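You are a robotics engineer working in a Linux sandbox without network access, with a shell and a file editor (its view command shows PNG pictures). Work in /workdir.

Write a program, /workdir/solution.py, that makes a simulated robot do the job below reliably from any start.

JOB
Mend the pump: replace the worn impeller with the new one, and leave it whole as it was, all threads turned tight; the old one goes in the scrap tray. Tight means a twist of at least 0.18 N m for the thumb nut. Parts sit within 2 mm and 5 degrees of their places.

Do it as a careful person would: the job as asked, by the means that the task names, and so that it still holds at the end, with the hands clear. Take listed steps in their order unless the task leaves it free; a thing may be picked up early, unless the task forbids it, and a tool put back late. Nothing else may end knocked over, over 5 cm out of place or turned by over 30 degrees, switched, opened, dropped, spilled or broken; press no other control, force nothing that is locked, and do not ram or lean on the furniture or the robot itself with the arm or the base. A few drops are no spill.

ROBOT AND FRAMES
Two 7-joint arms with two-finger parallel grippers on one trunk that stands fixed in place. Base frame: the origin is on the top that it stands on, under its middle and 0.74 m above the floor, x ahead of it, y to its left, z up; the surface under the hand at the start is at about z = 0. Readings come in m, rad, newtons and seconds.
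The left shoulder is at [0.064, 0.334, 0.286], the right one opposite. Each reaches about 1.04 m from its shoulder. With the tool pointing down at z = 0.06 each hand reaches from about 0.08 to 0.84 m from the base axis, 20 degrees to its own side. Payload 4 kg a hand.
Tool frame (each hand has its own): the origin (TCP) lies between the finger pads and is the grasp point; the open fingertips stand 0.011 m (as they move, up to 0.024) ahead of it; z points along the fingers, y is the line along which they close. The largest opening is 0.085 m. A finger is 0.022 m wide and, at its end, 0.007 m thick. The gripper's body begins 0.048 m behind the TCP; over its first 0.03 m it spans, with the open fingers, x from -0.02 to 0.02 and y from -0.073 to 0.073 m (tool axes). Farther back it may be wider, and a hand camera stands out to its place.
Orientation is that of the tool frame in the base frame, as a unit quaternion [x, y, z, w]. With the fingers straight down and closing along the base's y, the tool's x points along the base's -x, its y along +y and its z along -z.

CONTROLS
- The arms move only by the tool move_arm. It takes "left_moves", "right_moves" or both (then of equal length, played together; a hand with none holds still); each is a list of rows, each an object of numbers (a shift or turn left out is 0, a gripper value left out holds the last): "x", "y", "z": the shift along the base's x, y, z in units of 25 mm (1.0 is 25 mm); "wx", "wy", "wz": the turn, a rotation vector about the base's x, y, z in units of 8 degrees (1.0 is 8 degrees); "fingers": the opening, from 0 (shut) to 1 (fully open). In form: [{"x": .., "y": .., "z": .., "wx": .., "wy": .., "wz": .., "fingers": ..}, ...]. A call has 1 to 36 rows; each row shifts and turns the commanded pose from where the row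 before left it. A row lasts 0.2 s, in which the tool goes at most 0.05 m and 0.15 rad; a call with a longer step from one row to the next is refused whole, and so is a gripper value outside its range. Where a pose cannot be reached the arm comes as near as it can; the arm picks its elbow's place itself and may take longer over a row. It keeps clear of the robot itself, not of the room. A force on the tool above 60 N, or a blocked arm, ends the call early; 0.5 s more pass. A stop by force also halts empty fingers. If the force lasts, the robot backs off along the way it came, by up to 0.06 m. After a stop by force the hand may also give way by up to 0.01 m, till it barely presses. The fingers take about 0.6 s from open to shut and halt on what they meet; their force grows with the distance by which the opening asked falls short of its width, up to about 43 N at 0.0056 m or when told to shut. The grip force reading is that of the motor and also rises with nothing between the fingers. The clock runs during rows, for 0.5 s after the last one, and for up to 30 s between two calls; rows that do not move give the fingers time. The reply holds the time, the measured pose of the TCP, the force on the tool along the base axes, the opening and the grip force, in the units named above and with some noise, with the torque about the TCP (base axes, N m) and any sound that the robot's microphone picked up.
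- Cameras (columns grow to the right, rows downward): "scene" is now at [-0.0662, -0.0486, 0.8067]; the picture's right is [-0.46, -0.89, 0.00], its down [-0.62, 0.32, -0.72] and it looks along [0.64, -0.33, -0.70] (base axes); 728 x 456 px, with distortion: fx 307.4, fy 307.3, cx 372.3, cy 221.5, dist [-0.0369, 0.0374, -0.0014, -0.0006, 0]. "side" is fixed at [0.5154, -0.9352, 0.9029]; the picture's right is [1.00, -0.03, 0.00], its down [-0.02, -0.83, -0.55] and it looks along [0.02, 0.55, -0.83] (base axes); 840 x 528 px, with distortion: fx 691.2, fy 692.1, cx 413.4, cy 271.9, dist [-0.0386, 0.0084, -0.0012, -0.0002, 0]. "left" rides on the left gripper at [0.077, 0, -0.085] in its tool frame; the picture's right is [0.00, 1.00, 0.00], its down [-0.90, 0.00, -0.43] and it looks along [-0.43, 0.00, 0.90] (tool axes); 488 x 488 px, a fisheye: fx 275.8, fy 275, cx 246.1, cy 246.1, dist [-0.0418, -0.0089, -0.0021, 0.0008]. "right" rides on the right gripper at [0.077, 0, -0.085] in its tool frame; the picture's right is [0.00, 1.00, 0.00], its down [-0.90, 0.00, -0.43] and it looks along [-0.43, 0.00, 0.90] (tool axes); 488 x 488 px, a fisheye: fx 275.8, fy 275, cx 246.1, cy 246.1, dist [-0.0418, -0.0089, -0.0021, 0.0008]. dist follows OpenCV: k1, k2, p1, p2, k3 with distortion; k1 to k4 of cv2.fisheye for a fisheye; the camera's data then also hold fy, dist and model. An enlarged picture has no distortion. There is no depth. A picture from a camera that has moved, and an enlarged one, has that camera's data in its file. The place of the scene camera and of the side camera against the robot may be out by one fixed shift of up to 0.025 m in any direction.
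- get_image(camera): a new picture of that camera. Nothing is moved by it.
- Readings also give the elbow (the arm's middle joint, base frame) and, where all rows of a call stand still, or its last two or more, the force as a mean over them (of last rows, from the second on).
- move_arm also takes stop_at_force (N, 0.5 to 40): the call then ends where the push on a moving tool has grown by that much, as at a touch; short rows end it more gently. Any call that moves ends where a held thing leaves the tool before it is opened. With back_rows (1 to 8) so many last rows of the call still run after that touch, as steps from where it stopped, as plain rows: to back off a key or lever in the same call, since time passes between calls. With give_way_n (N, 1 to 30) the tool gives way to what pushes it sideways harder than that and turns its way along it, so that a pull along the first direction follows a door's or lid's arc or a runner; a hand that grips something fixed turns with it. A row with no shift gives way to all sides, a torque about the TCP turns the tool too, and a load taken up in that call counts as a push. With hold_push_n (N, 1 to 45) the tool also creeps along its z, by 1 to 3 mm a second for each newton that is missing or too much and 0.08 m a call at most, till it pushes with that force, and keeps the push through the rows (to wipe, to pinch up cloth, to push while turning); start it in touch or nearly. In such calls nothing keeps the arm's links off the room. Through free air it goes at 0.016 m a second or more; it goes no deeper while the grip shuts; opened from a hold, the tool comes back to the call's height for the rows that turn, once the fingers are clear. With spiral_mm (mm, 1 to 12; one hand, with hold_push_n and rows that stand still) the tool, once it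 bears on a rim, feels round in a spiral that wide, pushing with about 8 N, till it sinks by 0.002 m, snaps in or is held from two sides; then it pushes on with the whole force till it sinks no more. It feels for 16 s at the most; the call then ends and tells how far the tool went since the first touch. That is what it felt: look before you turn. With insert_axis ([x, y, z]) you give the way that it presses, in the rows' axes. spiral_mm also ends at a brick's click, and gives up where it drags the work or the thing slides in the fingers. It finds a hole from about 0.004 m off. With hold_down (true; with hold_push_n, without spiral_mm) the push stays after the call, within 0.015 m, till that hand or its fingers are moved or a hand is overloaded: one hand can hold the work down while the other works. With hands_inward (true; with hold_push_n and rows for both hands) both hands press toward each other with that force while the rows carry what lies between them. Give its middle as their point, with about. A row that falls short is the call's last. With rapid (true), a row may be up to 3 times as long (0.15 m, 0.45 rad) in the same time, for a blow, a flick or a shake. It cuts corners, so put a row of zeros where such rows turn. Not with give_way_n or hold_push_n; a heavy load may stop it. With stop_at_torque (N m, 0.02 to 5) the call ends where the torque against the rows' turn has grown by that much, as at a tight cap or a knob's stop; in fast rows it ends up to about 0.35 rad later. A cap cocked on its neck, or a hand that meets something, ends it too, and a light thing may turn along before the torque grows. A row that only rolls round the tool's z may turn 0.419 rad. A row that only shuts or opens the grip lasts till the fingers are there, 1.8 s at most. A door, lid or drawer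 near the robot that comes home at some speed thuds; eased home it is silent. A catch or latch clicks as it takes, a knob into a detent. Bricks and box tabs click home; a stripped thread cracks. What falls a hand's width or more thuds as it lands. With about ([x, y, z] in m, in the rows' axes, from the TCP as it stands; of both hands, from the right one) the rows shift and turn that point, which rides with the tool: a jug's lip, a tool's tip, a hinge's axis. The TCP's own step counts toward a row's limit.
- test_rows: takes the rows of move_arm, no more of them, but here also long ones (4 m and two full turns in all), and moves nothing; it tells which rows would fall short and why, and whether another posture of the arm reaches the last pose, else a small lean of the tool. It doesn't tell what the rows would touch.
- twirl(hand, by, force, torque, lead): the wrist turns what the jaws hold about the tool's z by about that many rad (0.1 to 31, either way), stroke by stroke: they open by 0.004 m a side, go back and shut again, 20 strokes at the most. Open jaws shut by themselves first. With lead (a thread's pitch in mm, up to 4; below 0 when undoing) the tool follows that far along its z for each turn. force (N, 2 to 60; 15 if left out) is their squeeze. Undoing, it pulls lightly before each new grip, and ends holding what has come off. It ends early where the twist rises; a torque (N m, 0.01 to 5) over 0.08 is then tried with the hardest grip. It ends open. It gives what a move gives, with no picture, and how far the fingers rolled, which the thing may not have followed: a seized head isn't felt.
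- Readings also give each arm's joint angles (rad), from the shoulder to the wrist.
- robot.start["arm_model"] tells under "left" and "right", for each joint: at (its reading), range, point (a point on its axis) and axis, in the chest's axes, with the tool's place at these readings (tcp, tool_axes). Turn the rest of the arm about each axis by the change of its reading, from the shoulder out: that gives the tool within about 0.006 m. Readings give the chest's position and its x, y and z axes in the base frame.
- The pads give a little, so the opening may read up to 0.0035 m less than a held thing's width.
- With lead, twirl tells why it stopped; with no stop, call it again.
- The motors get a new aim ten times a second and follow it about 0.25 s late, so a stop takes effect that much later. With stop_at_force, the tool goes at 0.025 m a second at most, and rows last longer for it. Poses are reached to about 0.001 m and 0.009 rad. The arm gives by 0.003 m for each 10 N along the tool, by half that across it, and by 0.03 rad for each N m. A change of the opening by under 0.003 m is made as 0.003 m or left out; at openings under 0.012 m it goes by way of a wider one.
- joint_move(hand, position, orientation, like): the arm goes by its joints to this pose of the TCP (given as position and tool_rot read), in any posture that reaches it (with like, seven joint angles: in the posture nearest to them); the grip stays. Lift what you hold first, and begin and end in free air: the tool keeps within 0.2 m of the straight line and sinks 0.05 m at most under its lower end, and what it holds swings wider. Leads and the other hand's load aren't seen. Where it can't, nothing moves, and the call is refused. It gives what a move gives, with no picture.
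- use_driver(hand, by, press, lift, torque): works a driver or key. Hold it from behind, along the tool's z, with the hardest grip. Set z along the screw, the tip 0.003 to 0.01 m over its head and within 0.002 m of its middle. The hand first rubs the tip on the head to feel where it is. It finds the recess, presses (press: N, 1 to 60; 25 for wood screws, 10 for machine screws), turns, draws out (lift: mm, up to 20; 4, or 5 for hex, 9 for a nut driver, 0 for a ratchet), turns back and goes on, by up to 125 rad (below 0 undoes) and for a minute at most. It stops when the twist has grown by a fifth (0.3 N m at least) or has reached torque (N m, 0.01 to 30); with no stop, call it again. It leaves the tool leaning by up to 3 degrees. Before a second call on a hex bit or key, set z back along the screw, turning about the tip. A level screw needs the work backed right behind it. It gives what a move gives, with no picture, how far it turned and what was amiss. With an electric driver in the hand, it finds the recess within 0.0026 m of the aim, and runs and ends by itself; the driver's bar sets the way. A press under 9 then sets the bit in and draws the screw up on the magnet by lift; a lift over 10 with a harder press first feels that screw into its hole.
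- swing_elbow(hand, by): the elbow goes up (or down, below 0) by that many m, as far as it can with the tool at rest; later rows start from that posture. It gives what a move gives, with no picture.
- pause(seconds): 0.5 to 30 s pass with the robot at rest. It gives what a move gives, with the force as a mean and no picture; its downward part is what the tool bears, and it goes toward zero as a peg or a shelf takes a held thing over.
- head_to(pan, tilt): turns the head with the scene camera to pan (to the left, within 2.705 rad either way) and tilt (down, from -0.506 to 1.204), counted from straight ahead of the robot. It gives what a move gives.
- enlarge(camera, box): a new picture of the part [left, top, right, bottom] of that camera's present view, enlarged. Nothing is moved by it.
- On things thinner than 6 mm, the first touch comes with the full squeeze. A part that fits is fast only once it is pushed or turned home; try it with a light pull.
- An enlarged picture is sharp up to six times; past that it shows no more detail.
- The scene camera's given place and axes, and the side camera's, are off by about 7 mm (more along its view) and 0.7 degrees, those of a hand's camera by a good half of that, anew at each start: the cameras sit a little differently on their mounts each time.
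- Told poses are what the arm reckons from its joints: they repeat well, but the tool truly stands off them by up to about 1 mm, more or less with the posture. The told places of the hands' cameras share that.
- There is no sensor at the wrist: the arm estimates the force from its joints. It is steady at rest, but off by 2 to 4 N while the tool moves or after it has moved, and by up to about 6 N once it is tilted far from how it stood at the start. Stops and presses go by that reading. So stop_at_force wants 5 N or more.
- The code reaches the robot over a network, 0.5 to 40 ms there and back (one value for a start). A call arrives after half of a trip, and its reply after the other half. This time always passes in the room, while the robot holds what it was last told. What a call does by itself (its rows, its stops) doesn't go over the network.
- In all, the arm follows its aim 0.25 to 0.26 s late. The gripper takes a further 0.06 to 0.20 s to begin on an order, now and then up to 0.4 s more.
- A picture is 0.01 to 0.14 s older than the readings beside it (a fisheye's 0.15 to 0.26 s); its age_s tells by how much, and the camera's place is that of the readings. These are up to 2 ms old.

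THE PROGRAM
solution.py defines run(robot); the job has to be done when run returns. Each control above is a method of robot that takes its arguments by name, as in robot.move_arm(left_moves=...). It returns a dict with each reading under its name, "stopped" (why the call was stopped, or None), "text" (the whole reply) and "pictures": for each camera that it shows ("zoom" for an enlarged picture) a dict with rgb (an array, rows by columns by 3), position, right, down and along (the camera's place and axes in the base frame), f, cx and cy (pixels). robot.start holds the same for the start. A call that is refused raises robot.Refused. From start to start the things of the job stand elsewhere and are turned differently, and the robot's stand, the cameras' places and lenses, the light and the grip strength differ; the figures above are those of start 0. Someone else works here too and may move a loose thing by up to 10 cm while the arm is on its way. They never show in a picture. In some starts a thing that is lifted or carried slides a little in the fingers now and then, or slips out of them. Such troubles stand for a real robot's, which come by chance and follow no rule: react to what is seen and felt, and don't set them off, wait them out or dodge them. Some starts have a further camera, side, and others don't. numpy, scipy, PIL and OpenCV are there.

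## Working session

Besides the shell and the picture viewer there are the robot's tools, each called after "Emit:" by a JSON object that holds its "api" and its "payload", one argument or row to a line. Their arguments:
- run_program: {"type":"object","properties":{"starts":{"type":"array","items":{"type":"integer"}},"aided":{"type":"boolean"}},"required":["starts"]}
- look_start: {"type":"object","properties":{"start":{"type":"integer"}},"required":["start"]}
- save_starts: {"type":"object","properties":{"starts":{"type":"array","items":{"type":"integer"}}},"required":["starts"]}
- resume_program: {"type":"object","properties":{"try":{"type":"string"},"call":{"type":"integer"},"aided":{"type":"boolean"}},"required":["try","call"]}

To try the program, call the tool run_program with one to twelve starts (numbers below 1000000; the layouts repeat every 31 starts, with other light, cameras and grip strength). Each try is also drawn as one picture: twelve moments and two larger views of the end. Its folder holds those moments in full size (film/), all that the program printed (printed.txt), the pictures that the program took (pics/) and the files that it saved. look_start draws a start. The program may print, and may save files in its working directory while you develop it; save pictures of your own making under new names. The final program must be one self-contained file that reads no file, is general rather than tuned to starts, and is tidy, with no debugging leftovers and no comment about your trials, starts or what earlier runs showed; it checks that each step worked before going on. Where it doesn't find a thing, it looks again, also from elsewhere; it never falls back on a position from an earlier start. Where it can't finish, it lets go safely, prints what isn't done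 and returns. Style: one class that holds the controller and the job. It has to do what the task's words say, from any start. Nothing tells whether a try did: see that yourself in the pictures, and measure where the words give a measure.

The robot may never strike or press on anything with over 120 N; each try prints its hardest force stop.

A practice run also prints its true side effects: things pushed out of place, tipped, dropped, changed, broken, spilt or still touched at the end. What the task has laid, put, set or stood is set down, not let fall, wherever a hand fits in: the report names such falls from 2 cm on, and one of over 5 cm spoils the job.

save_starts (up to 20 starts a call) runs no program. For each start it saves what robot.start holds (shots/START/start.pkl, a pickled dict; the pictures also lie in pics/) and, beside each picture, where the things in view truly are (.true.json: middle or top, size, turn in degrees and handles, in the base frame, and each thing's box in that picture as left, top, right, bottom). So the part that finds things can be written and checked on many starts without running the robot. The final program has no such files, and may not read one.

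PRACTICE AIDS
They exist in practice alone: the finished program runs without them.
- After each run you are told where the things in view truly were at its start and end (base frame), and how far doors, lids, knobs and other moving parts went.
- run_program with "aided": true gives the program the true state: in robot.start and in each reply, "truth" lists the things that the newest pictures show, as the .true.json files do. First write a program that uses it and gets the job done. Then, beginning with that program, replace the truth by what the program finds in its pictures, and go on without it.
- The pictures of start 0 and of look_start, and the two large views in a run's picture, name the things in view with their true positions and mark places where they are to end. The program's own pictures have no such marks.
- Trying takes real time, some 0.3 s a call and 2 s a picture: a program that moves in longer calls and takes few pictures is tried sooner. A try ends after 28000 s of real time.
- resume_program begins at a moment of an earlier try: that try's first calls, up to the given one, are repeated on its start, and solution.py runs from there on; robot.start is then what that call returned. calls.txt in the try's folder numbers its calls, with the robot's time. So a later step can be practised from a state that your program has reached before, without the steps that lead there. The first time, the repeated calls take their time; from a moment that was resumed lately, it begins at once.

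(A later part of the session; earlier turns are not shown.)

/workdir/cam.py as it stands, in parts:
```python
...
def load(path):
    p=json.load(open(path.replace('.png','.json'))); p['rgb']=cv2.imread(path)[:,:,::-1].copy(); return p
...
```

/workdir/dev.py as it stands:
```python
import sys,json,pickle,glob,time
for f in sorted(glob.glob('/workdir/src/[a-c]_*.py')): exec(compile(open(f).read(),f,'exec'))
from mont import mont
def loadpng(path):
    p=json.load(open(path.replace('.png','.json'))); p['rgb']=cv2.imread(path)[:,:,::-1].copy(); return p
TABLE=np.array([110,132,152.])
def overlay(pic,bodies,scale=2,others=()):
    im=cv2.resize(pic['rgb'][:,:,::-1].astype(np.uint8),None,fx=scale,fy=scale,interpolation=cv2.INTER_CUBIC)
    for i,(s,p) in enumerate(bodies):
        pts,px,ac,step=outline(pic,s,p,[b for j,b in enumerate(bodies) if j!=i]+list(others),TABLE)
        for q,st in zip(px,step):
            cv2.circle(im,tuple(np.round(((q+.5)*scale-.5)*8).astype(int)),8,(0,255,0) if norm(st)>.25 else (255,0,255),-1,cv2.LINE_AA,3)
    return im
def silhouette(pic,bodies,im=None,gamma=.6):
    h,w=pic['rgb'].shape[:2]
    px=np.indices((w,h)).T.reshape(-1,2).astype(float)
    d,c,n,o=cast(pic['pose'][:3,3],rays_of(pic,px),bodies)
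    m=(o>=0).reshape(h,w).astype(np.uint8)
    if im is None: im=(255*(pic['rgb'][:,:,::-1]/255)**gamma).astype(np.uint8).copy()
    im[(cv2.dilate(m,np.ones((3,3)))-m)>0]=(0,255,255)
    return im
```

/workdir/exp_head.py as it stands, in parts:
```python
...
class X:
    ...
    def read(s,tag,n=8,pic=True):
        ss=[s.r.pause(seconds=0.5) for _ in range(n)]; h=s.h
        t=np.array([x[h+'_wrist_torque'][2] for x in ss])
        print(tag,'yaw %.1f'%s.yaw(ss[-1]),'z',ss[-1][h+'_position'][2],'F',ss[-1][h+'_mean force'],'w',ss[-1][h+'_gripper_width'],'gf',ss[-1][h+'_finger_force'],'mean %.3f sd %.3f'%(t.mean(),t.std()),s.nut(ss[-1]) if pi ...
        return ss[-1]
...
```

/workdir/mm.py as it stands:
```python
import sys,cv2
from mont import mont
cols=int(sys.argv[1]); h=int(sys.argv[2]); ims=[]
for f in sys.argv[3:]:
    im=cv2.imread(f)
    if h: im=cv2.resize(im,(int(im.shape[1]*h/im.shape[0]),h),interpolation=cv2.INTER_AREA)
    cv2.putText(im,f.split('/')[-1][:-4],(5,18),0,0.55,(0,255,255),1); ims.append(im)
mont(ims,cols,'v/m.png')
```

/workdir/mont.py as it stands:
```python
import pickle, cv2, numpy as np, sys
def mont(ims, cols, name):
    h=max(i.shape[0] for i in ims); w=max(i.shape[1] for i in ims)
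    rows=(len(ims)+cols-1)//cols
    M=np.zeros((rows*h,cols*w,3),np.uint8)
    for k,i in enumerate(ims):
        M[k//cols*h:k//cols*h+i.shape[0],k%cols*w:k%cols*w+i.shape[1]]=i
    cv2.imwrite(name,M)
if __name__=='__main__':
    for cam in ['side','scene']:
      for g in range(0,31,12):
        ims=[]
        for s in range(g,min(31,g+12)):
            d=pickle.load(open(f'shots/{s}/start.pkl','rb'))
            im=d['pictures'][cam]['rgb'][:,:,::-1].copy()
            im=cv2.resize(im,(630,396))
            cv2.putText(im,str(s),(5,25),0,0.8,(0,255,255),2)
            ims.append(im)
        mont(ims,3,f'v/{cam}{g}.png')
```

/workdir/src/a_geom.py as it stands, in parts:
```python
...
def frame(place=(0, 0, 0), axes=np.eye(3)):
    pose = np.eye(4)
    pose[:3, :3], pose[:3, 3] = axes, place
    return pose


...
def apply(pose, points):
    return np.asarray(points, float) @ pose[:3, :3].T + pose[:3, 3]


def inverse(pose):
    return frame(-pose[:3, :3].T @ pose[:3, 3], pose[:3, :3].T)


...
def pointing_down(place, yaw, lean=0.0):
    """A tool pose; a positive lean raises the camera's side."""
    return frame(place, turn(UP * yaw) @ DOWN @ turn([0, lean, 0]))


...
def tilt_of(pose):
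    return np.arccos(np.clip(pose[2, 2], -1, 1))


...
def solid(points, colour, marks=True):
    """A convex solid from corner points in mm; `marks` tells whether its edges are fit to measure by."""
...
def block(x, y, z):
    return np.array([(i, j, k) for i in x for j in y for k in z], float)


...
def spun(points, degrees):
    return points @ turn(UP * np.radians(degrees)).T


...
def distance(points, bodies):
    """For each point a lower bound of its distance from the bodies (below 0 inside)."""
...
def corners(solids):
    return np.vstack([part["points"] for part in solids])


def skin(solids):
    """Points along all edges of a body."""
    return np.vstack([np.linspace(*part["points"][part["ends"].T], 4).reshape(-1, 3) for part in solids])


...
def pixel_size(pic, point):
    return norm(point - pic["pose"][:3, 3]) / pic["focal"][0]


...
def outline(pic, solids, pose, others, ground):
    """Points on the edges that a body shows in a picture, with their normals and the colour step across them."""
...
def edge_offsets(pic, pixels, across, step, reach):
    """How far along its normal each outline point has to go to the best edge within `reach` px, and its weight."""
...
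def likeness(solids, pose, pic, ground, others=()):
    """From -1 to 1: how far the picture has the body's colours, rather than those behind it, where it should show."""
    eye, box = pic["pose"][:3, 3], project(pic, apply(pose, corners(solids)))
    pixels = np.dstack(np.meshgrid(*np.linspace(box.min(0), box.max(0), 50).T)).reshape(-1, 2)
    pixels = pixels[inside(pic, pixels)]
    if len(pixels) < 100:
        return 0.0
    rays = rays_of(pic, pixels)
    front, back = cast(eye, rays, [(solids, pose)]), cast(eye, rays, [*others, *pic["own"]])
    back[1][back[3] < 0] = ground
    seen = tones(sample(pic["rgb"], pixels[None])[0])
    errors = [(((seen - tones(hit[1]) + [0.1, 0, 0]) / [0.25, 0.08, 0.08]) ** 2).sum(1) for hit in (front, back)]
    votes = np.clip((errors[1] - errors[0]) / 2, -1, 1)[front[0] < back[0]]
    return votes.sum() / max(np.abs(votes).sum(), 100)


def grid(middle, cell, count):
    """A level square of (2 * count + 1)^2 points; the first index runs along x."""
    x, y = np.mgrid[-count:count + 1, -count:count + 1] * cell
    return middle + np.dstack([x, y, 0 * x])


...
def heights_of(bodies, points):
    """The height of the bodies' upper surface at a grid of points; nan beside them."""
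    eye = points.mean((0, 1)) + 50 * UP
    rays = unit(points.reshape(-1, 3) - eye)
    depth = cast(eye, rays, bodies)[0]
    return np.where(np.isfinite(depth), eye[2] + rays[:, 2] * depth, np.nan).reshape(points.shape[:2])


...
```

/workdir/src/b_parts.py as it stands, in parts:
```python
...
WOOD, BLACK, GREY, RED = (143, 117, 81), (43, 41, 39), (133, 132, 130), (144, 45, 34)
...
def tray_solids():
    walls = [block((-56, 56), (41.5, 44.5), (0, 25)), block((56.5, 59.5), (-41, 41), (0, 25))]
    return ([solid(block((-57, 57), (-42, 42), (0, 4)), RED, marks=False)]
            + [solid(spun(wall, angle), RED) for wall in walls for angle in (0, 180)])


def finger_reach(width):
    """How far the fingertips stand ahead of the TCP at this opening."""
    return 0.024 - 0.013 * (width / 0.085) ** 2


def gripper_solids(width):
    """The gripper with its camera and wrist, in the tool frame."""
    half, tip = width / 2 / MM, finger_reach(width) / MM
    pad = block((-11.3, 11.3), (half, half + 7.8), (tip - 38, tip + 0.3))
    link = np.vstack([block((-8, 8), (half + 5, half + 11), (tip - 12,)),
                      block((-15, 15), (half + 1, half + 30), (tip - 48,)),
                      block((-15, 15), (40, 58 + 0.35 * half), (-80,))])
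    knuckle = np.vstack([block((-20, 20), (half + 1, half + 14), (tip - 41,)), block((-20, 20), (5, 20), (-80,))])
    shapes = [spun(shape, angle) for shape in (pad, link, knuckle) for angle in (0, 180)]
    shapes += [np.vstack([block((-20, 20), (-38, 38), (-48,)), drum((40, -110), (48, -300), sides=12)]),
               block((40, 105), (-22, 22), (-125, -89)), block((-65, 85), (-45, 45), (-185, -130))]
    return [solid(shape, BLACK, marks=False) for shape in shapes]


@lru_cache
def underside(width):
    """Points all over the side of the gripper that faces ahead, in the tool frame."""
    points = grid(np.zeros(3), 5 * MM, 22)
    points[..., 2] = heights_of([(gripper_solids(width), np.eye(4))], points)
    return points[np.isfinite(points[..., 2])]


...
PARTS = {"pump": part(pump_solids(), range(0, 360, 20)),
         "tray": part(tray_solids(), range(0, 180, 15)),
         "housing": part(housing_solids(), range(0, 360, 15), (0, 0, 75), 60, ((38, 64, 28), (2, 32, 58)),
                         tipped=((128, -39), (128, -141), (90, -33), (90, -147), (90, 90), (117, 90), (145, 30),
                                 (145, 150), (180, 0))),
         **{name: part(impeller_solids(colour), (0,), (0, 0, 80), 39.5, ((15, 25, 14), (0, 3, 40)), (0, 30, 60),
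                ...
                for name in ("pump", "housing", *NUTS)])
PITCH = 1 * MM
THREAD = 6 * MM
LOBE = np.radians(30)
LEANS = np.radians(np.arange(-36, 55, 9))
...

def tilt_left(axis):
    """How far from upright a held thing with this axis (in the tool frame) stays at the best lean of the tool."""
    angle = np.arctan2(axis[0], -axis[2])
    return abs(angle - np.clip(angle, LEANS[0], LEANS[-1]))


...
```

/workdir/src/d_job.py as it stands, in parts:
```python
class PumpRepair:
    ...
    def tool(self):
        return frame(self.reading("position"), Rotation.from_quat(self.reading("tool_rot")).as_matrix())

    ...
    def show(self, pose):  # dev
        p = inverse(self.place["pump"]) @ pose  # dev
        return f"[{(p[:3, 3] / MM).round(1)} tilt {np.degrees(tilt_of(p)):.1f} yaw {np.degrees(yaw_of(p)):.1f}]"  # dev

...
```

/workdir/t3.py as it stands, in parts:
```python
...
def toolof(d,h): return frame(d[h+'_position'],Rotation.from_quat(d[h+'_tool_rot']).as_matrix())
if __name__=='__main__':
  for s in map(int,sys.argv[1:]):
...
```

View /workdir/v/m.png

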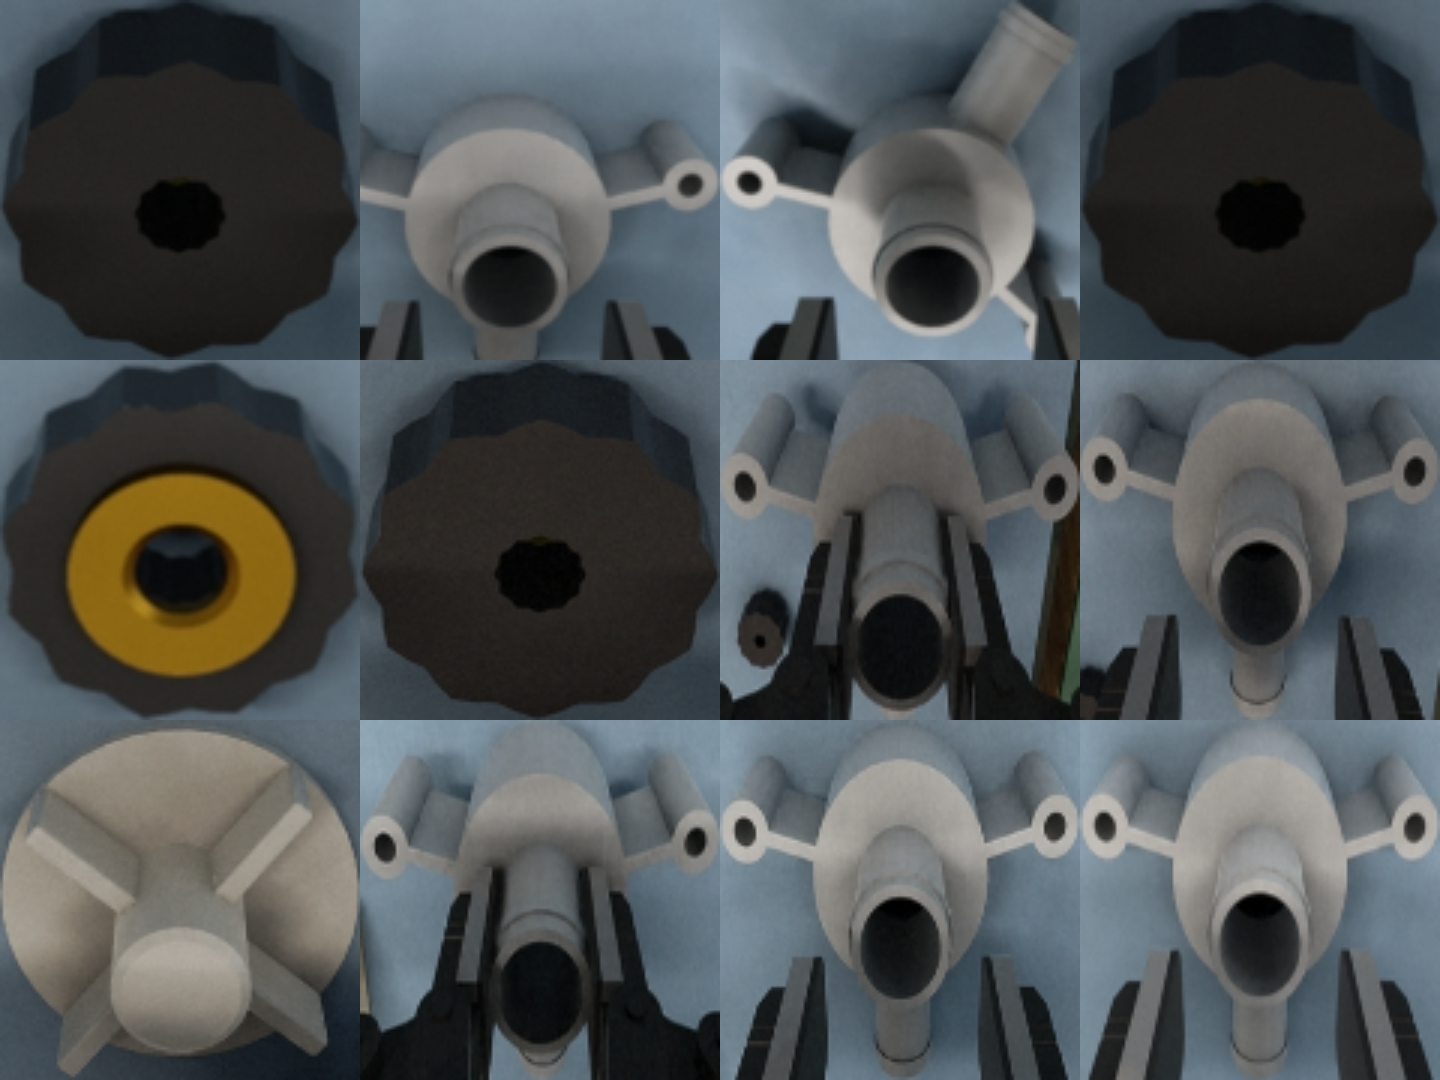

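```bash
cd /workdir && python3 - <<'EOF'
s=open('src/a_geom.py').read()
s=s.replace('''    votes = np.clip((errors[1] - errors[0]) / 2, -1, 1)[front[0] < back[0]]
    return votes.sum() / max(np.abs(votes).sum(), 100)
''','''    votes = np.clip((np.minimum(errors[1], 25) - errors[0]) / 2, -1, 1) * (front[0] < back[0]) * (front[2][:, 2] > 0.4)
    return votes.sum() / max(np.abs(votes).sum(), 50)
''')
s=s.replace('''"""From -1 to 1: how far the picture has the body's colours, rather than those behind it, where it should show."""''','''"""From -1 to 1: how far the body's upper faces show its own colours rather than those of what is behind it."""''')
open('src/a_geom.py','w').write(s)
EOF
python3 t5.py
```

```text
start10 252 housing low [0.67 0.55] [0.8  0.98]
start10 363 nut held [0.26 0.93] [0 0]
start10 445 nut high [ 0.25 -0.88] [ 0.17 -0.82]
start10 448 nut high [ 0.35 -0.79] [ 0.38 -0.87]
start10 451 nut high [ 0.33 -0.62] [ 0.26 -0.88]
start10 454 nut high [ 0.44 -0.67] [ 0.31 -0.71]
start10 579 nut low [0.92 0.47] [ 0.86 -0.  ]
start11 274 impeller held wor [0.91 0.47] [0 0]
start12 270 impeller held wor [0.94 0.52] [0 0]
start13 275 impeller held wor [0.83 0.57] [0 0]
start13 288 impeller low new [ 0.06 -1.  ] [ 0.15 -1.  ]
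start13 337 housing low [0.68 0.53] [0.82 0.98]
start13 350 housing held [0.74 0.49] [0 0]
start13 358 housing high [0.72 0.53] [0.83 0.96]
start13 377 pump low [0.72 0.67] [0 0]
_start3 299 impeller low new [ 0.01 -1.  ] [ 0.05 -1.  ]
_start5 277 impeller held wor [0.91 0.51] [0 0]
_start6 275 impeller held wor [0.92 0.54] [0 0]
_start6 324 housing low [ 0.11 -1.  ] [ 0.06 -1.  ]
_start7 288 impeller held wor [0.91 0.53] [0 0]
housing held 27 share [0.73 0.77 0.82] like [0.9  0.93 0.94] | wrong [0. 0.] [0. 0.]
housing high 24 share [0.78 0.86 0.9 ] like [0.75 0.95 0.98] | wrong [0.71 0.75] [0.58 0.67]
housing low 28 share [0.68 0.82 0.86] like [0.54 0.97 0.99] | wrong [0.68 0.78] [0.55 0.88]
impeller held new 12 share [0.69 0.74 0.89] like [0.92 0.95 0.97] | wrong [0. 0.] [0. 0.]
impeller held wor 12 share [0.76 0.9  0.93] like [0.49 0.59 0.78] | wrong [0. 0.] [0. 0.]
impeller high new 12 share [0.93 0.98 0.99] like [1. 1. 1.] | wrong [0.59 0.67] [0.59 0.62]
impeller high wor 12 share [0.88 0.9  0.92] like [0.98 0.98 0.99] | wrong [0.54 0.62] [0.6  0.61]
impeller low new 17 share [0.05 0.98 0.99] like [-1.  1.  1.] | wrong [0.33 0.46] [0.57 0.77]
impeller low wor 12 share [0.89 0.91 0.92] like [0.98 0.99 0.99] | wrong [0.38 0.52] [0.6  0.69]
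nut held 50 share [0.87 0.94 0.98] like [0.97 0.98 0.99] | wrong [0. 0.] [0. 0.]
nut high 76 share [0.76 0.96 0.99] like [0.5  0.92 0.97] | wrong [0.73 0.84] [0.17 0.19]
nut low 65 share [0.86 0.96 0.99] like [0.68 0.97 0.99] | wrong [0.72 0.96] [0.24 0.26]
pump low 99 share [0.7  0.75 0.82] like [0.89 0.95 0.97] | wrong [0. 0.] [0. 0.]
tray low 13 share [0.57 0.64 0.76] like [0.92 0.94 0.96] | wrong [0. 0.] [0. 0.]
```

```bash
cd /workdir && python3 mm.py 3 500 runs/023_start{3,5,8,10,13}/map.png runs/017_start2/map.png; grep -h "sight .*nut\|sight housing" runs/023_start*/printed.txt | awk '$2!=""' | grep -v " 7[45]\.[0-9 ]\]" | sed -E 's/.*sight (.*) \[\[(.*)\] tilt.*/\1 \2/' | awk '{print}' | sort | uniq | awk 'NR%3==0' | head -40
```

```text
first nut -151.7  -95.2    0.4
first nut -152.5  -95.     0.3
first nut -169.   -11.2    0. 
first nut -169.3  -11.3   -0.2
first nut -169.4  -11.4   -0.1
first nut -169.7  -12.1   -0.4
first nut -169.8  -28.1    0.2
first nut -170.6  -29.1   -0. 
first nut -202.8  117.5   14.3
first nut -205.   115.5   14.5
first nut -207.2  125.8   14.5
first nut -209.6  157.5   14.2
housing  67.4 141.3  -0.2
housing -104.7   88.5   -0.5
housing -210.9  116.1   -0.6
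housing -220.1   89.6   -0.9
housing -220.6  123.7   -0.6
housing -220.9  209.1   -0.9
housing -232.3  157.8   -0.8
housing -245.1  -69.3   -0.6
housing 127.4 132.6  -0.3
second nut    0.3 -130.3   -0.1
second nut   51.1 -129.9    0.3
second nut   51.5 -129.6   -0.1
second nut   52.5 -129.9    0.2
second nut  101.6 -129.9    0.5
second nut 152.4 -96.5   0.5
second nut 160.8 -89.    1.1
second nut 162.2 -88.1   0. 
```

View /workdir/v/m.png

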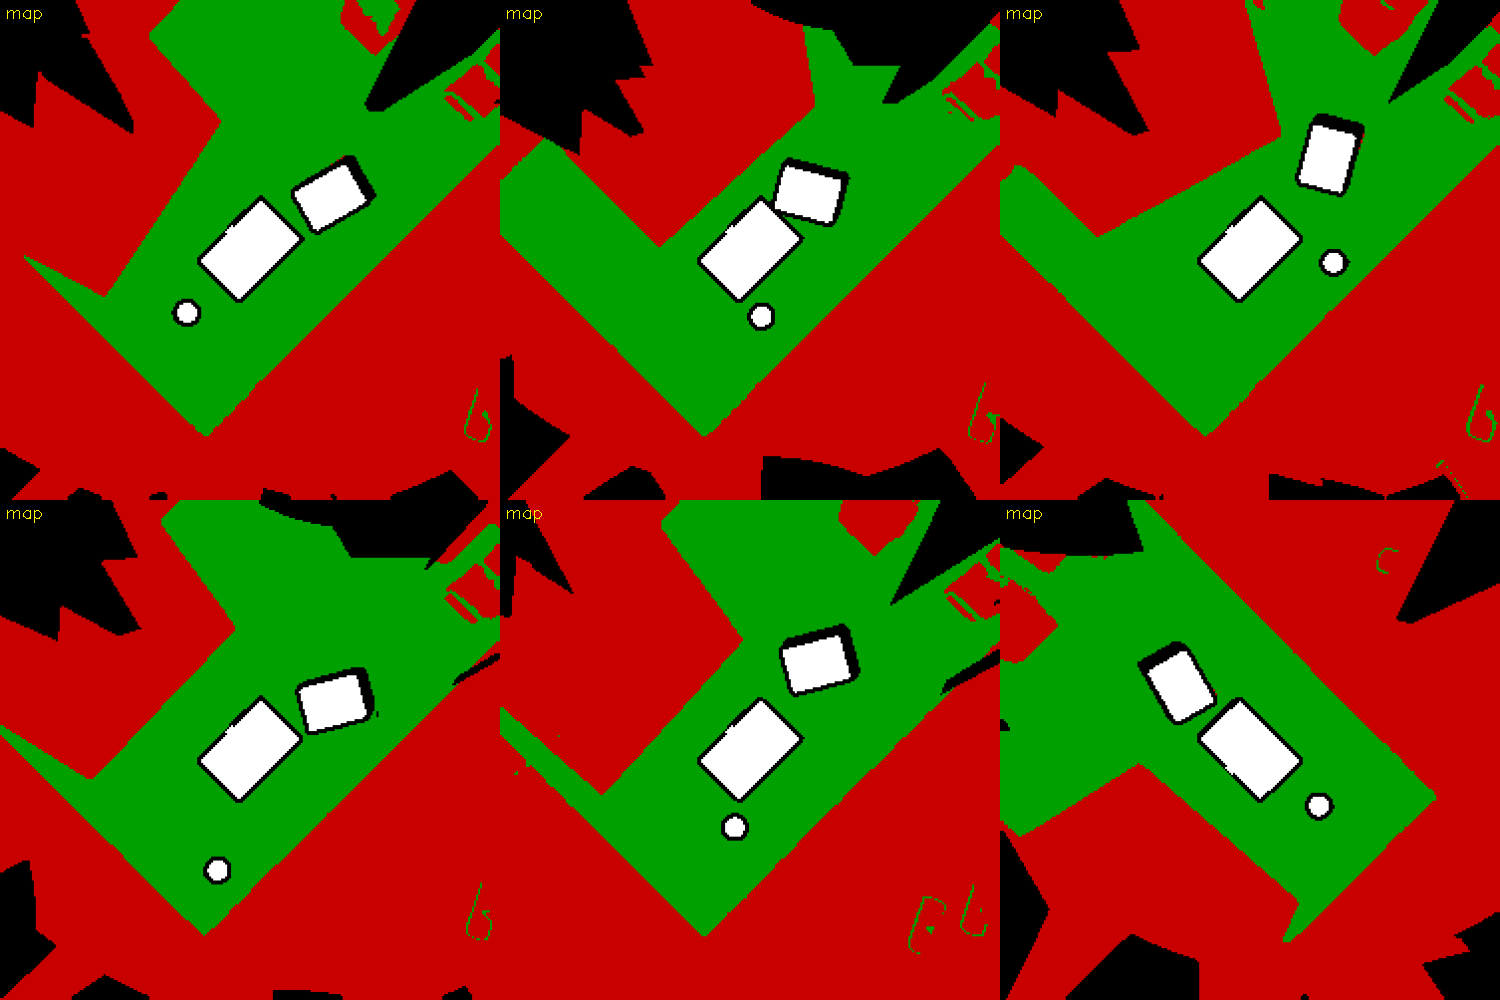

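```bash
cd /workdir && grep -n -B4 -A3 "SHORT" runs/023_start7/printed.txt | cut -c1-330; for r in runs/023_start*; do echo -n "$r "; grep -B2 -m1 "heard: pop" $r/printed.txt | grep -o "F \[[^]]*\]" | tr '\n' ' '; grep -B2 -m1 "heard: snap" $r/printed.txt | grep -o "F \[[^]]*\]" | tr '\n' ' '; grep -A8 "heard: snap" $r/printed.txt | grep -o "sight new impeller [^|]*"; done; grep -h " nut \[\[" runs/023_start*/printed.txt | grep -v sight | grep -v find| awk '{print $7}' | sort -n | tr '\n' ' '; grep -h " housing \[\[" runs/023_start*/printed.txt | grep -v "sight\|find\|SLIP" | cut -c1-80
```

```text
13- 171.3 #104 pull 0.0 | [ 513.9 -390.6  138. ] yaw 52 F [ 9.6  1.3 -8.1] Tz -0.01 w 26.0 j7 3.063 el [ 0.36 -0.62  0.3 ] 
14- 183.0 #112 pull 0.0 | [ 514.1 -390.5  138.7] yaw 52 F [10.4  1.9 -8. ] Tz 0.23 w 26.0 j7 3.067 el [ 0.36 -0.62  0.3 ] 
15- 195.2 #120 pull 2.8 | [ 513.3 -390.4  142.5] yaw 52 F [ 5.7  1.3 -3.1] Tz 0.04 w 26.0 j7 3.058 el [ 0.36 -0.62  0.3 ] 
16- 195.2 #120 off after 13 | [ 513.3 -390.4  142.5] yaw 52 F [ 5.7  1.3 -3.1] Tz 0.04 w 26.0 j7 3.058 el [ 0.36 -0.62  0.3 ] 
17: 198.4 #122 SHORT [-0.99, -3.15, 0.47] [0.0, -0.01, -3.02] | [ 510.3 -391.1  181.8] yaw 52 F [ 0.9 -0.1 -2.2] Tz -0.01 w 26.0 j7 3.065 el [ 0.36 -0.62  0.34] 
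18- 212.3 #130 held first nut [-0.0, 0.0, 23.8] -> [1.27, -0.31, 23.7] [-0.15, -0.16] 1.0 | [ 383.8 -378.3   54.3] yaw 45 F [ 0.9  0.8 -0.3] Tz 0.1 w 26.0 j7 -2.621 el [ 0.26 -0.42  0.65] 
19- 216.0 #132    . | [ 385.  -377.1   24. ] yaw 45 F [0.  1.1 0.5] Tz 0.2 w 26.0 j7 -2.679 el [ 0.29 -0.42  0.63] stopped in row 10 (right hand): the force on the tool changed by as much as was asked; the commanded pose now lies on the row's line, as far along as the tool got
20- 216.0 #132 touch 0.25 | [ 385.  -377.1   24. ] yaw 45 F [0.  1.1 0.5] Tz 0.2 w 26.0 j7 -2.679 el [ 0.29 -0.42  0.63] stopped in row 10 (right hand): the force on the tool changed by as much as was asked; the commanded pose now lies on the row's line, as far along as the tool got
runs/023_start10 F [  7.5  -6.8 -14. ] F [  8.7  -7.3 -17.7] F [ 0.8 -2.9  0.7] F [-1.4 -2.1 17.2] F [-2.4 -1.6 20.7] F [-4.1 -0.2 22.3] sight new impeller [[-0.4 -0.3 79.8] tilt 0.3 yaw 91.6] 1.0 [1.0] 
runs/023_start11 F [  1.6  -1.  -11.7] F [  2.3  -1.4 -16.7] F [ 0.5 -1.  -0.3] F [-1.3 -0.7 12. ] F [-2.1 -0.4 14.2] F [-3.3 -0.3 17. ] sight new impeller [[-0.2  0.6 79.6] tilt 0.3 yaw 43.8] 1.0 [1.0] 
runs/023_start12 F [  2.9  -0.8 -11.8] F [  4.1  -1.4 -15.4] F [0.6 0.  1.4] F [-0.9  0.9 11.5] F [-2.   1.4 14.9] F [-4.7  1.8 17.4] sight new impeller [[-0.8 -0.6 79. ] tilt 0.2 yaw 158.4] 1.0 [1.0] 
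runs/023_start13 F [ -1.3   2.4 -18.2] F [  0.4   2.5 -22. ] F [ 2.1 -0.3  0.2] F [-8.   1.9 28.5] F [-9.3  2.1 31.3] F [-10.2   2.6  33.4] sight new impeller [[-0.  -0.1 79.9] tilt 0.3 yaw 141.9] 1.0 [1.0] 
runs/023_start14 F [  4.3  -2.8 -10.8] F [  4.   -2.1 -14.1] F [ 2.9 -1.7  1.6] F [-4.3  0.6 15.5] F [-4.6  0.3 18.7] F [-6.9 -1.9 20.7] sight new impeller [[-0.1 -0.4 79.4] tilt 0.1 yaw 117.4] 1.0 [1.0] 
runs/023_start3 F [  6.2  -2.7 -15.7] F [  7.5  -3.2 -19.7] F [-0.1  0.7 -0.3] F [-1.8  0.3 18.2] F [-2.3  0.6 21.2] F [-2.3  0.2 22.9] sight new impeller [[ 0.   0.2 79.7] tilt 0.2 yaw 113.7] 1.0 [1.0] 
runs/023_start4 F [  9.1  -4.9 -18.4] F [ 10.2  -5.4 -22.1] F [ 1.6 -0.7 -2. ] F [-0.9 -1.1 13.8] F [-1.9 -0.5 17.3] F [-2.9 -0.3 19.2] sight new impeller [[ 0.2 -0.1 79.3] tilt 0.0 yaw 152.7] 1.0 [1.0] 
runs/023_start5 F [  6.2  -1.1 -15.6] F [  7.3  -1.7 -19.3] F [-1.2  1.9  1.3] F [-9.4  1.7 28.7] F [-10.5   2.   32.2] F [-13.    2.   34.9] sight new impeller [[-0.2 -0.  79.2] tilt 0.3 yaw -162.8] 1.0 [1.0] 
runs/023_start6 F [  3.4   0.7 -18.4] F [  4.8   0.5 -22.5] F [0.2 0.6 0.9] F [-8.   5.2 29.5] F [-8.9  5.8 33.3] F [-9.5  6.3 34.8] sight new impeller [[-0.1 -0.  79.6] tilt 0.2 yaw 160.5] 1.0 [1.0] 
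runs/023_start7 F [  8.1  -0.7 -16.3] F [  9.3  -0.8 -19.9] F [ 0.7  1.  -2.1] F [-5.3  0.3 20.2] F [-6.3  0.3 23.6] F [-8.2  0.5 27.3] sight new impeller [[ 0.1  0.3 79.3] tilt 0.2 yaw 38.5] 1.0 [1.0] 
runs/023_start8 F [  6.8  -3.3 -12.4] F [  6.   -3.3 -15.5] F [ 0.7 -1.9  1.2] F [-9.5  2.4 32.2] F [-9.9  2.5 34.1] F [-12.2   3.1  37.6] sight new impeller [[-0.  -0.1 79.2] tilt 0.0 yaw 44.9] 1.0 [1.0] 
runs/023_start9 F [ 4.3 -3.5 -9.7] F [  5.5  -3.8 -13.6] F [-1.1 -2.5  0.8] F [-2.3 -2.3 14.1] F [-3.5 -1.7 18.6] F [-5.3 -1.9 22.4] sight new impeller [[-0.4 -0.2 79.3] tilt 0.2 yaw 144.9] 1.0 [1.0] 
] ] ] ] ] tilt tilt tilt tilt tilt tilt tilt tilt tilt tilt tilt tilt tilt tilt tilt tilt tilt tilt tilt tilt tilt tilt tilt tilt tilt tilt tilt tilt tilt tilt tilt tilt 108.1] 108.4] 108.5] 108.6] 108.6] 108.7] 108.7] 108.7] 108.8] 108.8] 108.9] 108.9] 108.9] 109. 109. 109. 109. 109. 109. 109.1] 109.1] 109.1] 109.1] 109.1] 109.1] 109.1] 109.1] 109.1] 109.2] 109.2] 109.2] 109.2] 109.2] 109.2] 109.4] 109.4] 109.4] 109.6] 109.6]  484.0 #342 housing [[ 0.1  0.6 74.8] tilt 1.0 yaw 0.1] 0.9 | [ 559.5 -486.9  17
 483.5 #346 housing [[-0.2  1.1 74.2] tilt 0.3 yaw 0.2] 0.91 | [ 522.5 -451.2  1
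 463.5 #334 housing [[-0.9 -0.3 73.9] tilt 0.3 yaw 0.2] 0.95 | [ 556.4 -419.   1
 502.5 #358 housing [[-0.   1.1 74.3] tilt 0.3 yaw 0.0] 0.82 | [ 593.7 -451.7  1
 467.6 #339 housing [[ 0.7  0.5 73.8] tilt 0.2 yaw -0.5] 0.93 | [ 523.  -453.5  
 503.4 #364 housing [[-0.3  0.3 74.2] tilt 0.1 yaw 0.3] 0.87 | [ 521.2 -453.3  1
 498.7 #358 housing [[-0.1  0.1 74.3] tilt 0.1 yaw -0.2] 0.89 | [ 556.6 -489.1  
 484.3 #346 housing [[-0.4  0.7 73.7] tilt 0.3 yaw -0.0] 0.91 | [ 557.8 -417.4  
 497.3 #356 housing [[ 0.4  0.4 74.3] tilt 0.2 yaw -0.5] 0.93 | [ 558.8 -417.6  
 522.1 #355 housing [[ 0.4  1.2 74.4] tilt 0.2 yaw -0.2] 0.95 | [ 559. -417.  17
 474.9 #345 housing [[ 0.   0.6 74. ] tilt 0.1 yaw 0.0] 0.9 | [ 557.8 -418.3  17
 501.0 #367 housing [[-0.2  0.5 74. ] tilt 0.3 yaw 0.0] 0.92 | [ 521.9 -453.9  1
```

```bash
cd /workdir && cat > t7.py <<'EOF'
from dev import *
def show(n,solids=None,refit=False):
    pic=dict(n['pic'],rgb=n['pic']['rgb'].astype(np.float32)); S=solids or n['solids']; pose=n['best'][0]
    if refit: pose,s=fit(S,pose,[pic],[8*MM,8*MM,MM/2,.004,.004,.15],n['ground'],n['others']); print(s,likeness(S,pose,pic,n['ground'],n['others']))
    points,pixels,across,step=outline(pic,S,pose,n['others'],n['ground'])
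    size=pixel_size(pic,points.mean(0)); off,w=edge_offsets(pic,pixels,across,step,3.0)
    ok=(np.abs(off)<max(1.2,.45*MM/size))&(w>.04)
    im=cv2.resize((255*np.clip(pic['rgb'][:,:,::-1]/255,0,1)**.7).astype(np.uint8),None,fx=1.5,fy=1.5,interpolation=cv2.INTER_CUBIC)
    for q,o in zip(pixels,ok): cv2.circle(im,tuple(np.round(((q+.5)*1.5-.5)*8).astype(int).tolist()),10,(0,255,0) if o else (255,0,255),-1,cv2.LINE_AA,3)
    return im
def notes(run): return pickle.load(open(f'runs/{run}/notes.pkl','rb'))
if __name__=='__main__':
    ims=[show(n) for r in (13,5) for n in notes(f'023_start{r}') if n['name']=='tray'][:2]
    ims+=[show(n) for n in notes('023_start10') if n['n'] in (322,246)]
    mont(ims,2,'v/m.png')
EOF
python3 t7.py
```

```text
(no output)
```

View /workdir/v/m.png

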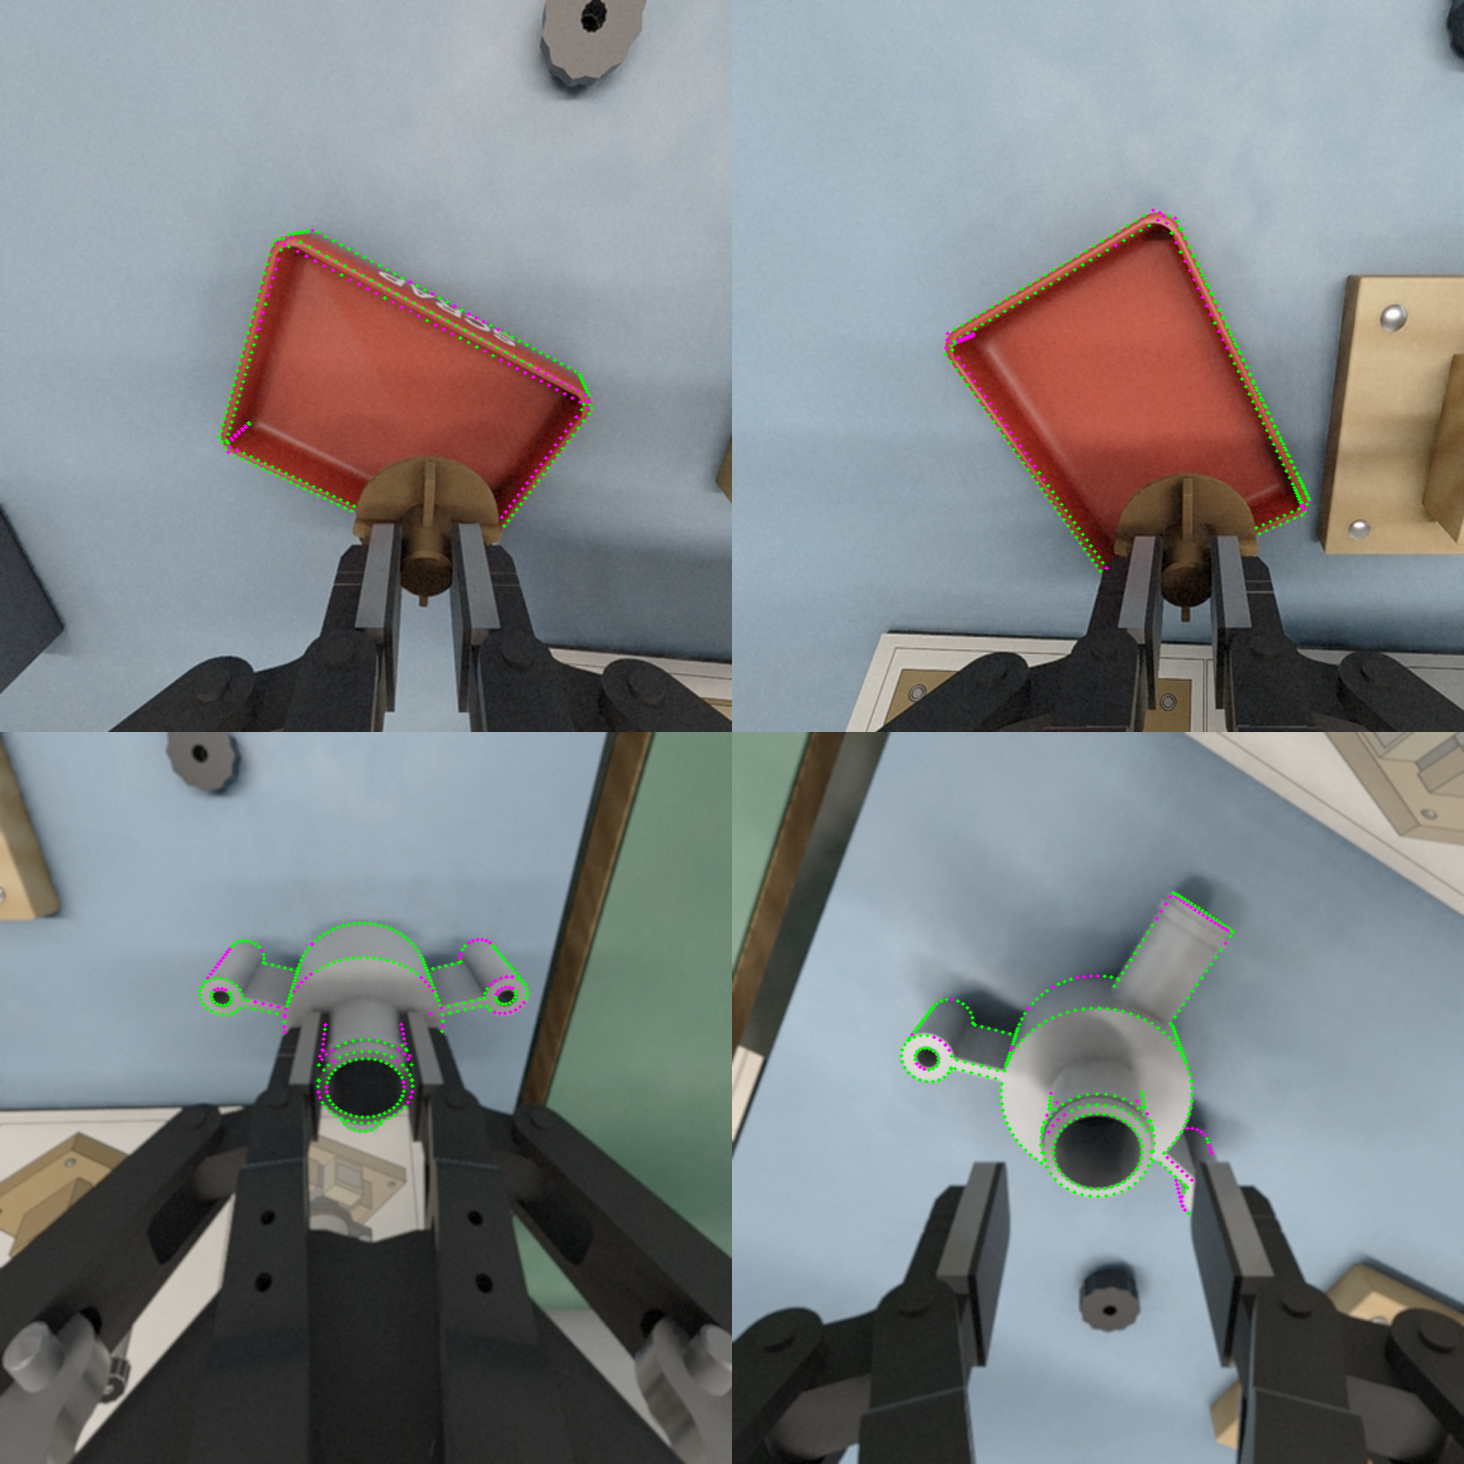

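```bash
cd /workdir && cp -r src src_v1 && python3 - <<'EOF'
s=open('src/b_parts.py').read()
s=s.replace('''    walls = [block((-56, 56), (41.5, 44.5), (0, 25)), block((56.5, 59.5), (-41, 41), (0, 25))]
    return ([solid(block((-57, 57), (-42, 42), (0, 4)), RED, marks=False)]
            + [solid(spun(wall, angle), RED) for wall in walls for angle in (0, 180)])
''','''    parts = [solid(block((-57, 57), (-42, 42), (0, 4)), RED, marks=False)]
    for thick, angle in product((0.1, 3), (0, 180)):
        parts += [solid(spun(wall, angle), RED, marks=thick < 1) for wall in
                  (block((-56, 56), (44.5 - thick, 44.5), (0, 25)), block((59.5 - thick, 59.5), (-41, 41), (0, 25)))]
    return parts
''')
s=s.replace('''def gripper_solids(width):''','''@lru_cache
def gripper_solids(width):''')
s=s.replace('''    """Points all over the side of the gripper that faces ahead, in the tool frame."""
    points = grid(np.zeros(3), 5 * MM, 22)
    points[..., 2] = heights_of([(gripper_solids(width), np.eye(4))], points)
    return points[np.isfinite(points[..., 2])]
''','''    """Points along the gripper's edges and all over the side of it that faces ahead, in the tool frame."""
    points = grid(np.zeros(3), 5 * MM, 22)
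    points[..., 2] = heights_of([(gripper_solids(width), np.eye(4))], points)
    return np.vstack([points[np.isfinite(points[..., 2])], skin(gripper_solids(width))])
''').replace("def underside(","def gripper_points(")
s=s.replace('''PITCH = 1 * MM
''','''FLOORS = (("pump", (85 * MM, 55 * MM), 16 * MM, WOOD), ("tray", (57 * MM, 42 * MM), 4 * MM, RED))
PITCH = 1 * MM
''')
s=s.replace('''def tilt_left(axis):
    """How far from upright a held thing with this axis (in the tool frame) stays at the best lean of the tool."""
    angle = np.arctan2(axis[0], -axis[2])
    return abs(angle - np.clip(angle, LEANS[0], LEANS[-1]))
''','''def righting(axis):
    """The tool's lean that brings a held thing with this axis (in the tool frame) nearest to upright, and the rest."""
    angle = np.arctan2(axis[0], -axis[2])
    lean = np.clip(angle, LEANS[0], LEANS[-1])
    return lean, abs(angle - lean)


def leaning_grasps(name, pose):
    """Ways to grip a thing however it lies, as (tool pose, width).

    First come those that hold well and from which the thing can be set down nearest to upright.
    """
    kind, axis = PARTS[name], pose[:3, 2]
    points = apply(pose, corners(kind["solids"]))
    yaws = np.arctan2(axis[1], axis[0]) + np.arange(0, 6.2, np.pi if abs(axis[2]) < 0.96 else np.pi / 6)
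    offsets = np.array(list(product(range(-12, 13), (0,), range(0, 14)))) * MM
    found = []
    for (low, high, width), yaw, lean in product(kind["holds"], yaws, LEANS):
        axes = pointing_down((0, 0, 0), yaw, lean)[:3, :3]
        lean_after, rest = righting(axis @ axes)
        up_after = axes @ pointing_down((0, 0, 0), 0, lean_after)[2, :3]
        line, across = apply(pose, np.outer(np.linspace(low, high, 9), UP)), np.cross(axis, axes[:, 1]) * 3 * MM
        tips = line[4] + offsets @ axes.T
        touched = (np.vstack([line - across, line + across]) - tips[:, None]) @ axes
        covered = ((np.abs(touched[..., 0]) < 10.5 * MM) & (touched[..., 2] < -0.5 * MM)).mean(1)
        free, free_after = (tips @ up - 11 * MM * abs(np.sin(tilt)) - (points @ up).min()
                            for up, tilt in ((UP, lean), (up_after, lean_after)))
        merit = (covered + 20 * np.minimum(offsets[:, 2], 7 * MM) - 10 * np.abs(offsets[:, 0])
                 + 150 * np.minimum(free_after - MM / 2, 0) - 3 * max(rest, 0.3) - 0.3 * (abs(lean) + abs(lean_after)))
        usable = np.flatnonzero((covered > 0.35) & (free > MM) & (free_after > -3 * MM))
        found += [(merit[i], frame(tips[i] - axes[:, 2] * finger_reach(width), axes), width)
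                  for i in usable[np.argsort(-merit[usable])][:24:6]]
    return [(grasp, width) for _, grasp, width in sorted(found, key=lambda option: -option[0])]
''')
open('src/b_parts.py','w').write(s)
EOF
cat > t8.py <<'EOF'
from dev import *
for name in ('first nut','new impeller','housing'):
    kind=PARTS[name]; seen=set()
    for pose in kind['upright'][:1]+kind['tipped']:
        key=tuple(np.round(pose[2,:3],2))
        if key in seen: continue
        seen.add(key); t=time.time(); G=leaning_grasps(name,pose); pts=apply(pose,skin(kind['solids']))
        for i,(g,w) in enumerate(G):
            if distance(pts,[(gripper_solids(w+3*MM),g@frame((0,0,-z))) for z in (0,.01,.02,.035)]).min()>0: break
        else: print(name,np.degrees(tilt_of(pose)),'none',len(G)); continue
        ih=inverse(g)@pose; la,rest=righting(ih[:3,2])
        lean=np.arcsin(g[2,0])
        print(name,'tilt %.0f'%np.degrees(tilt_of(pose)),key,'opt',i,'of',len(G),'w',w/MM,'lean %.0f -> %.0f rest %.0f'%(np.degrees(lean),np.degrees(la),np.degrees(rest)),(apply(ih,UP*kind['height']/2)/MM).round(1),'%.1fs'%(time.time()-t))
EOF
python3 t8.py
```

```text
first nut tilt 0 (np.float64(0.0), np.float64(0.0), np.float64(1.0)) opt 0 of 528 w 25.5 lean 0 -> 0 rest 0 [ 0.   0.  17.3] 0.0s
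first nut tilt 90 (np.float64(0.97), np.float64(0.26), np.float64(0.0)) opt 0 of 88 w 25.5 lean -18 -> 54 rest 18 [-5.4  0.  16.3] 0.0s
first nut tilt 180 (np.float64(0.0), np.float64(0.0), np.float64(-1.0)) opt 0 of 492 w 25.5 lean 54 -> -36 rest 90 [-5.8  0.  20. ] 0.0s
new impeller tilt 0 (np.float64(0.0), np.float64(0.0), np.float64(1.0)) opt 0 of 528 w 14.0 lean 0 -> 0 rest 0 [ 0.   0.  24.1] 0.1s
new impeller tilt 127 (np.float64(0.56), np.float64(0.56), np.float64(-0.6)) opt 0 of 174 w 40.0 lean 54 -> -36 rest 37 [-10.5  -0.   10.9] 0.0s
new impeller tilt 90 (np.float64(1.0), np.float64(0.0), np.float64(0.0)) opt 0 of 174 w 14.0 lean -18 -> 54 rest 18 [-7.1  0.  19. ] 0.0s
new impeller tilt 180 (np.float64(0.0), np.float64(0.0), np.float64(-1.0)) opt 0 of 984 w 40.0 lean -36 -> 54 rest 90 [ 6.5  0.  17. ] 0.1s
housing tilt 0 (np.float64(0.0), np.float64(0.0), np.float64(1.0)) opt 0 of 1056 w 28.0 lean 0 -> 0 rest 0 [ 0.   0.  30.6] 0.1s
housing tilt 128 (np.float64(0.61), np.float64(-0.5), np.float64(-0.62)) opt 0 of 176 w 28.0 lean 54 -> -36 rest 38 [18.2 -0.  14.8] 0.0s
housing tilt 128 (np.float64(-0.61), np.float64(-0.5), np.float64(-0.62)) opt 0 of 176 w 28.0 lean 54 -> -36 rest 38 [18.2  0.  14.8] 0.0s
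housing tilt 90 (np.float64(0.84), np.float64(-0.54), np.float64(0.0)) opt 0 of 176 w 28.0 lean 54 -> -36 rest 0 [11.2  0.  24.9] 0.0s
housing tilt 90 (np.float64(-0.84), np.float64(-0.54), np.float64(0.0)) opt 0 of 176 w 28.0 lean 54 -> -36 rest 0 [11.2 -0.  24.9] 0.0s
housing tilt 90 (np.float64(0.0), np.float64(1.0), np.float64(0.0)) opt 0 of 176 w 28.0 lean 54 -> -36 rest 0 [11.2  0.  24.9] 0.0s
housing tilt 117 (np.float64(0.0), np.float64(0.89), np.float64(-0.45)) opt 0 of 176 w 28.0 lean 54 -> -36 rest 27 [16.9  0.  21.2] 0.0s
housing tilt 145 (np.float64(0.5), np.float64(0.29), np.float64(-0.82)) opt 2 of 176 w 28.0 lean 54 -> -36 rest 55 [19.  -0.  12.3] 0.0s
housing tilt 145 (np.float64(-0.5), np.float64(0.29), np.float64(-0.82)) opt 2 of 176 w 28.0 lean 54 -> -36 rest 55 [19.   0.  12.3] 0.0s
housing tilt 180 (np.float64(0.0), np.float64(0.0), np.float64(-1.0)) opt 9 of 1056 w 58.0 lean -36 -> 54 rest 90 [ 7.8  0.  18.1] 0.2s
```

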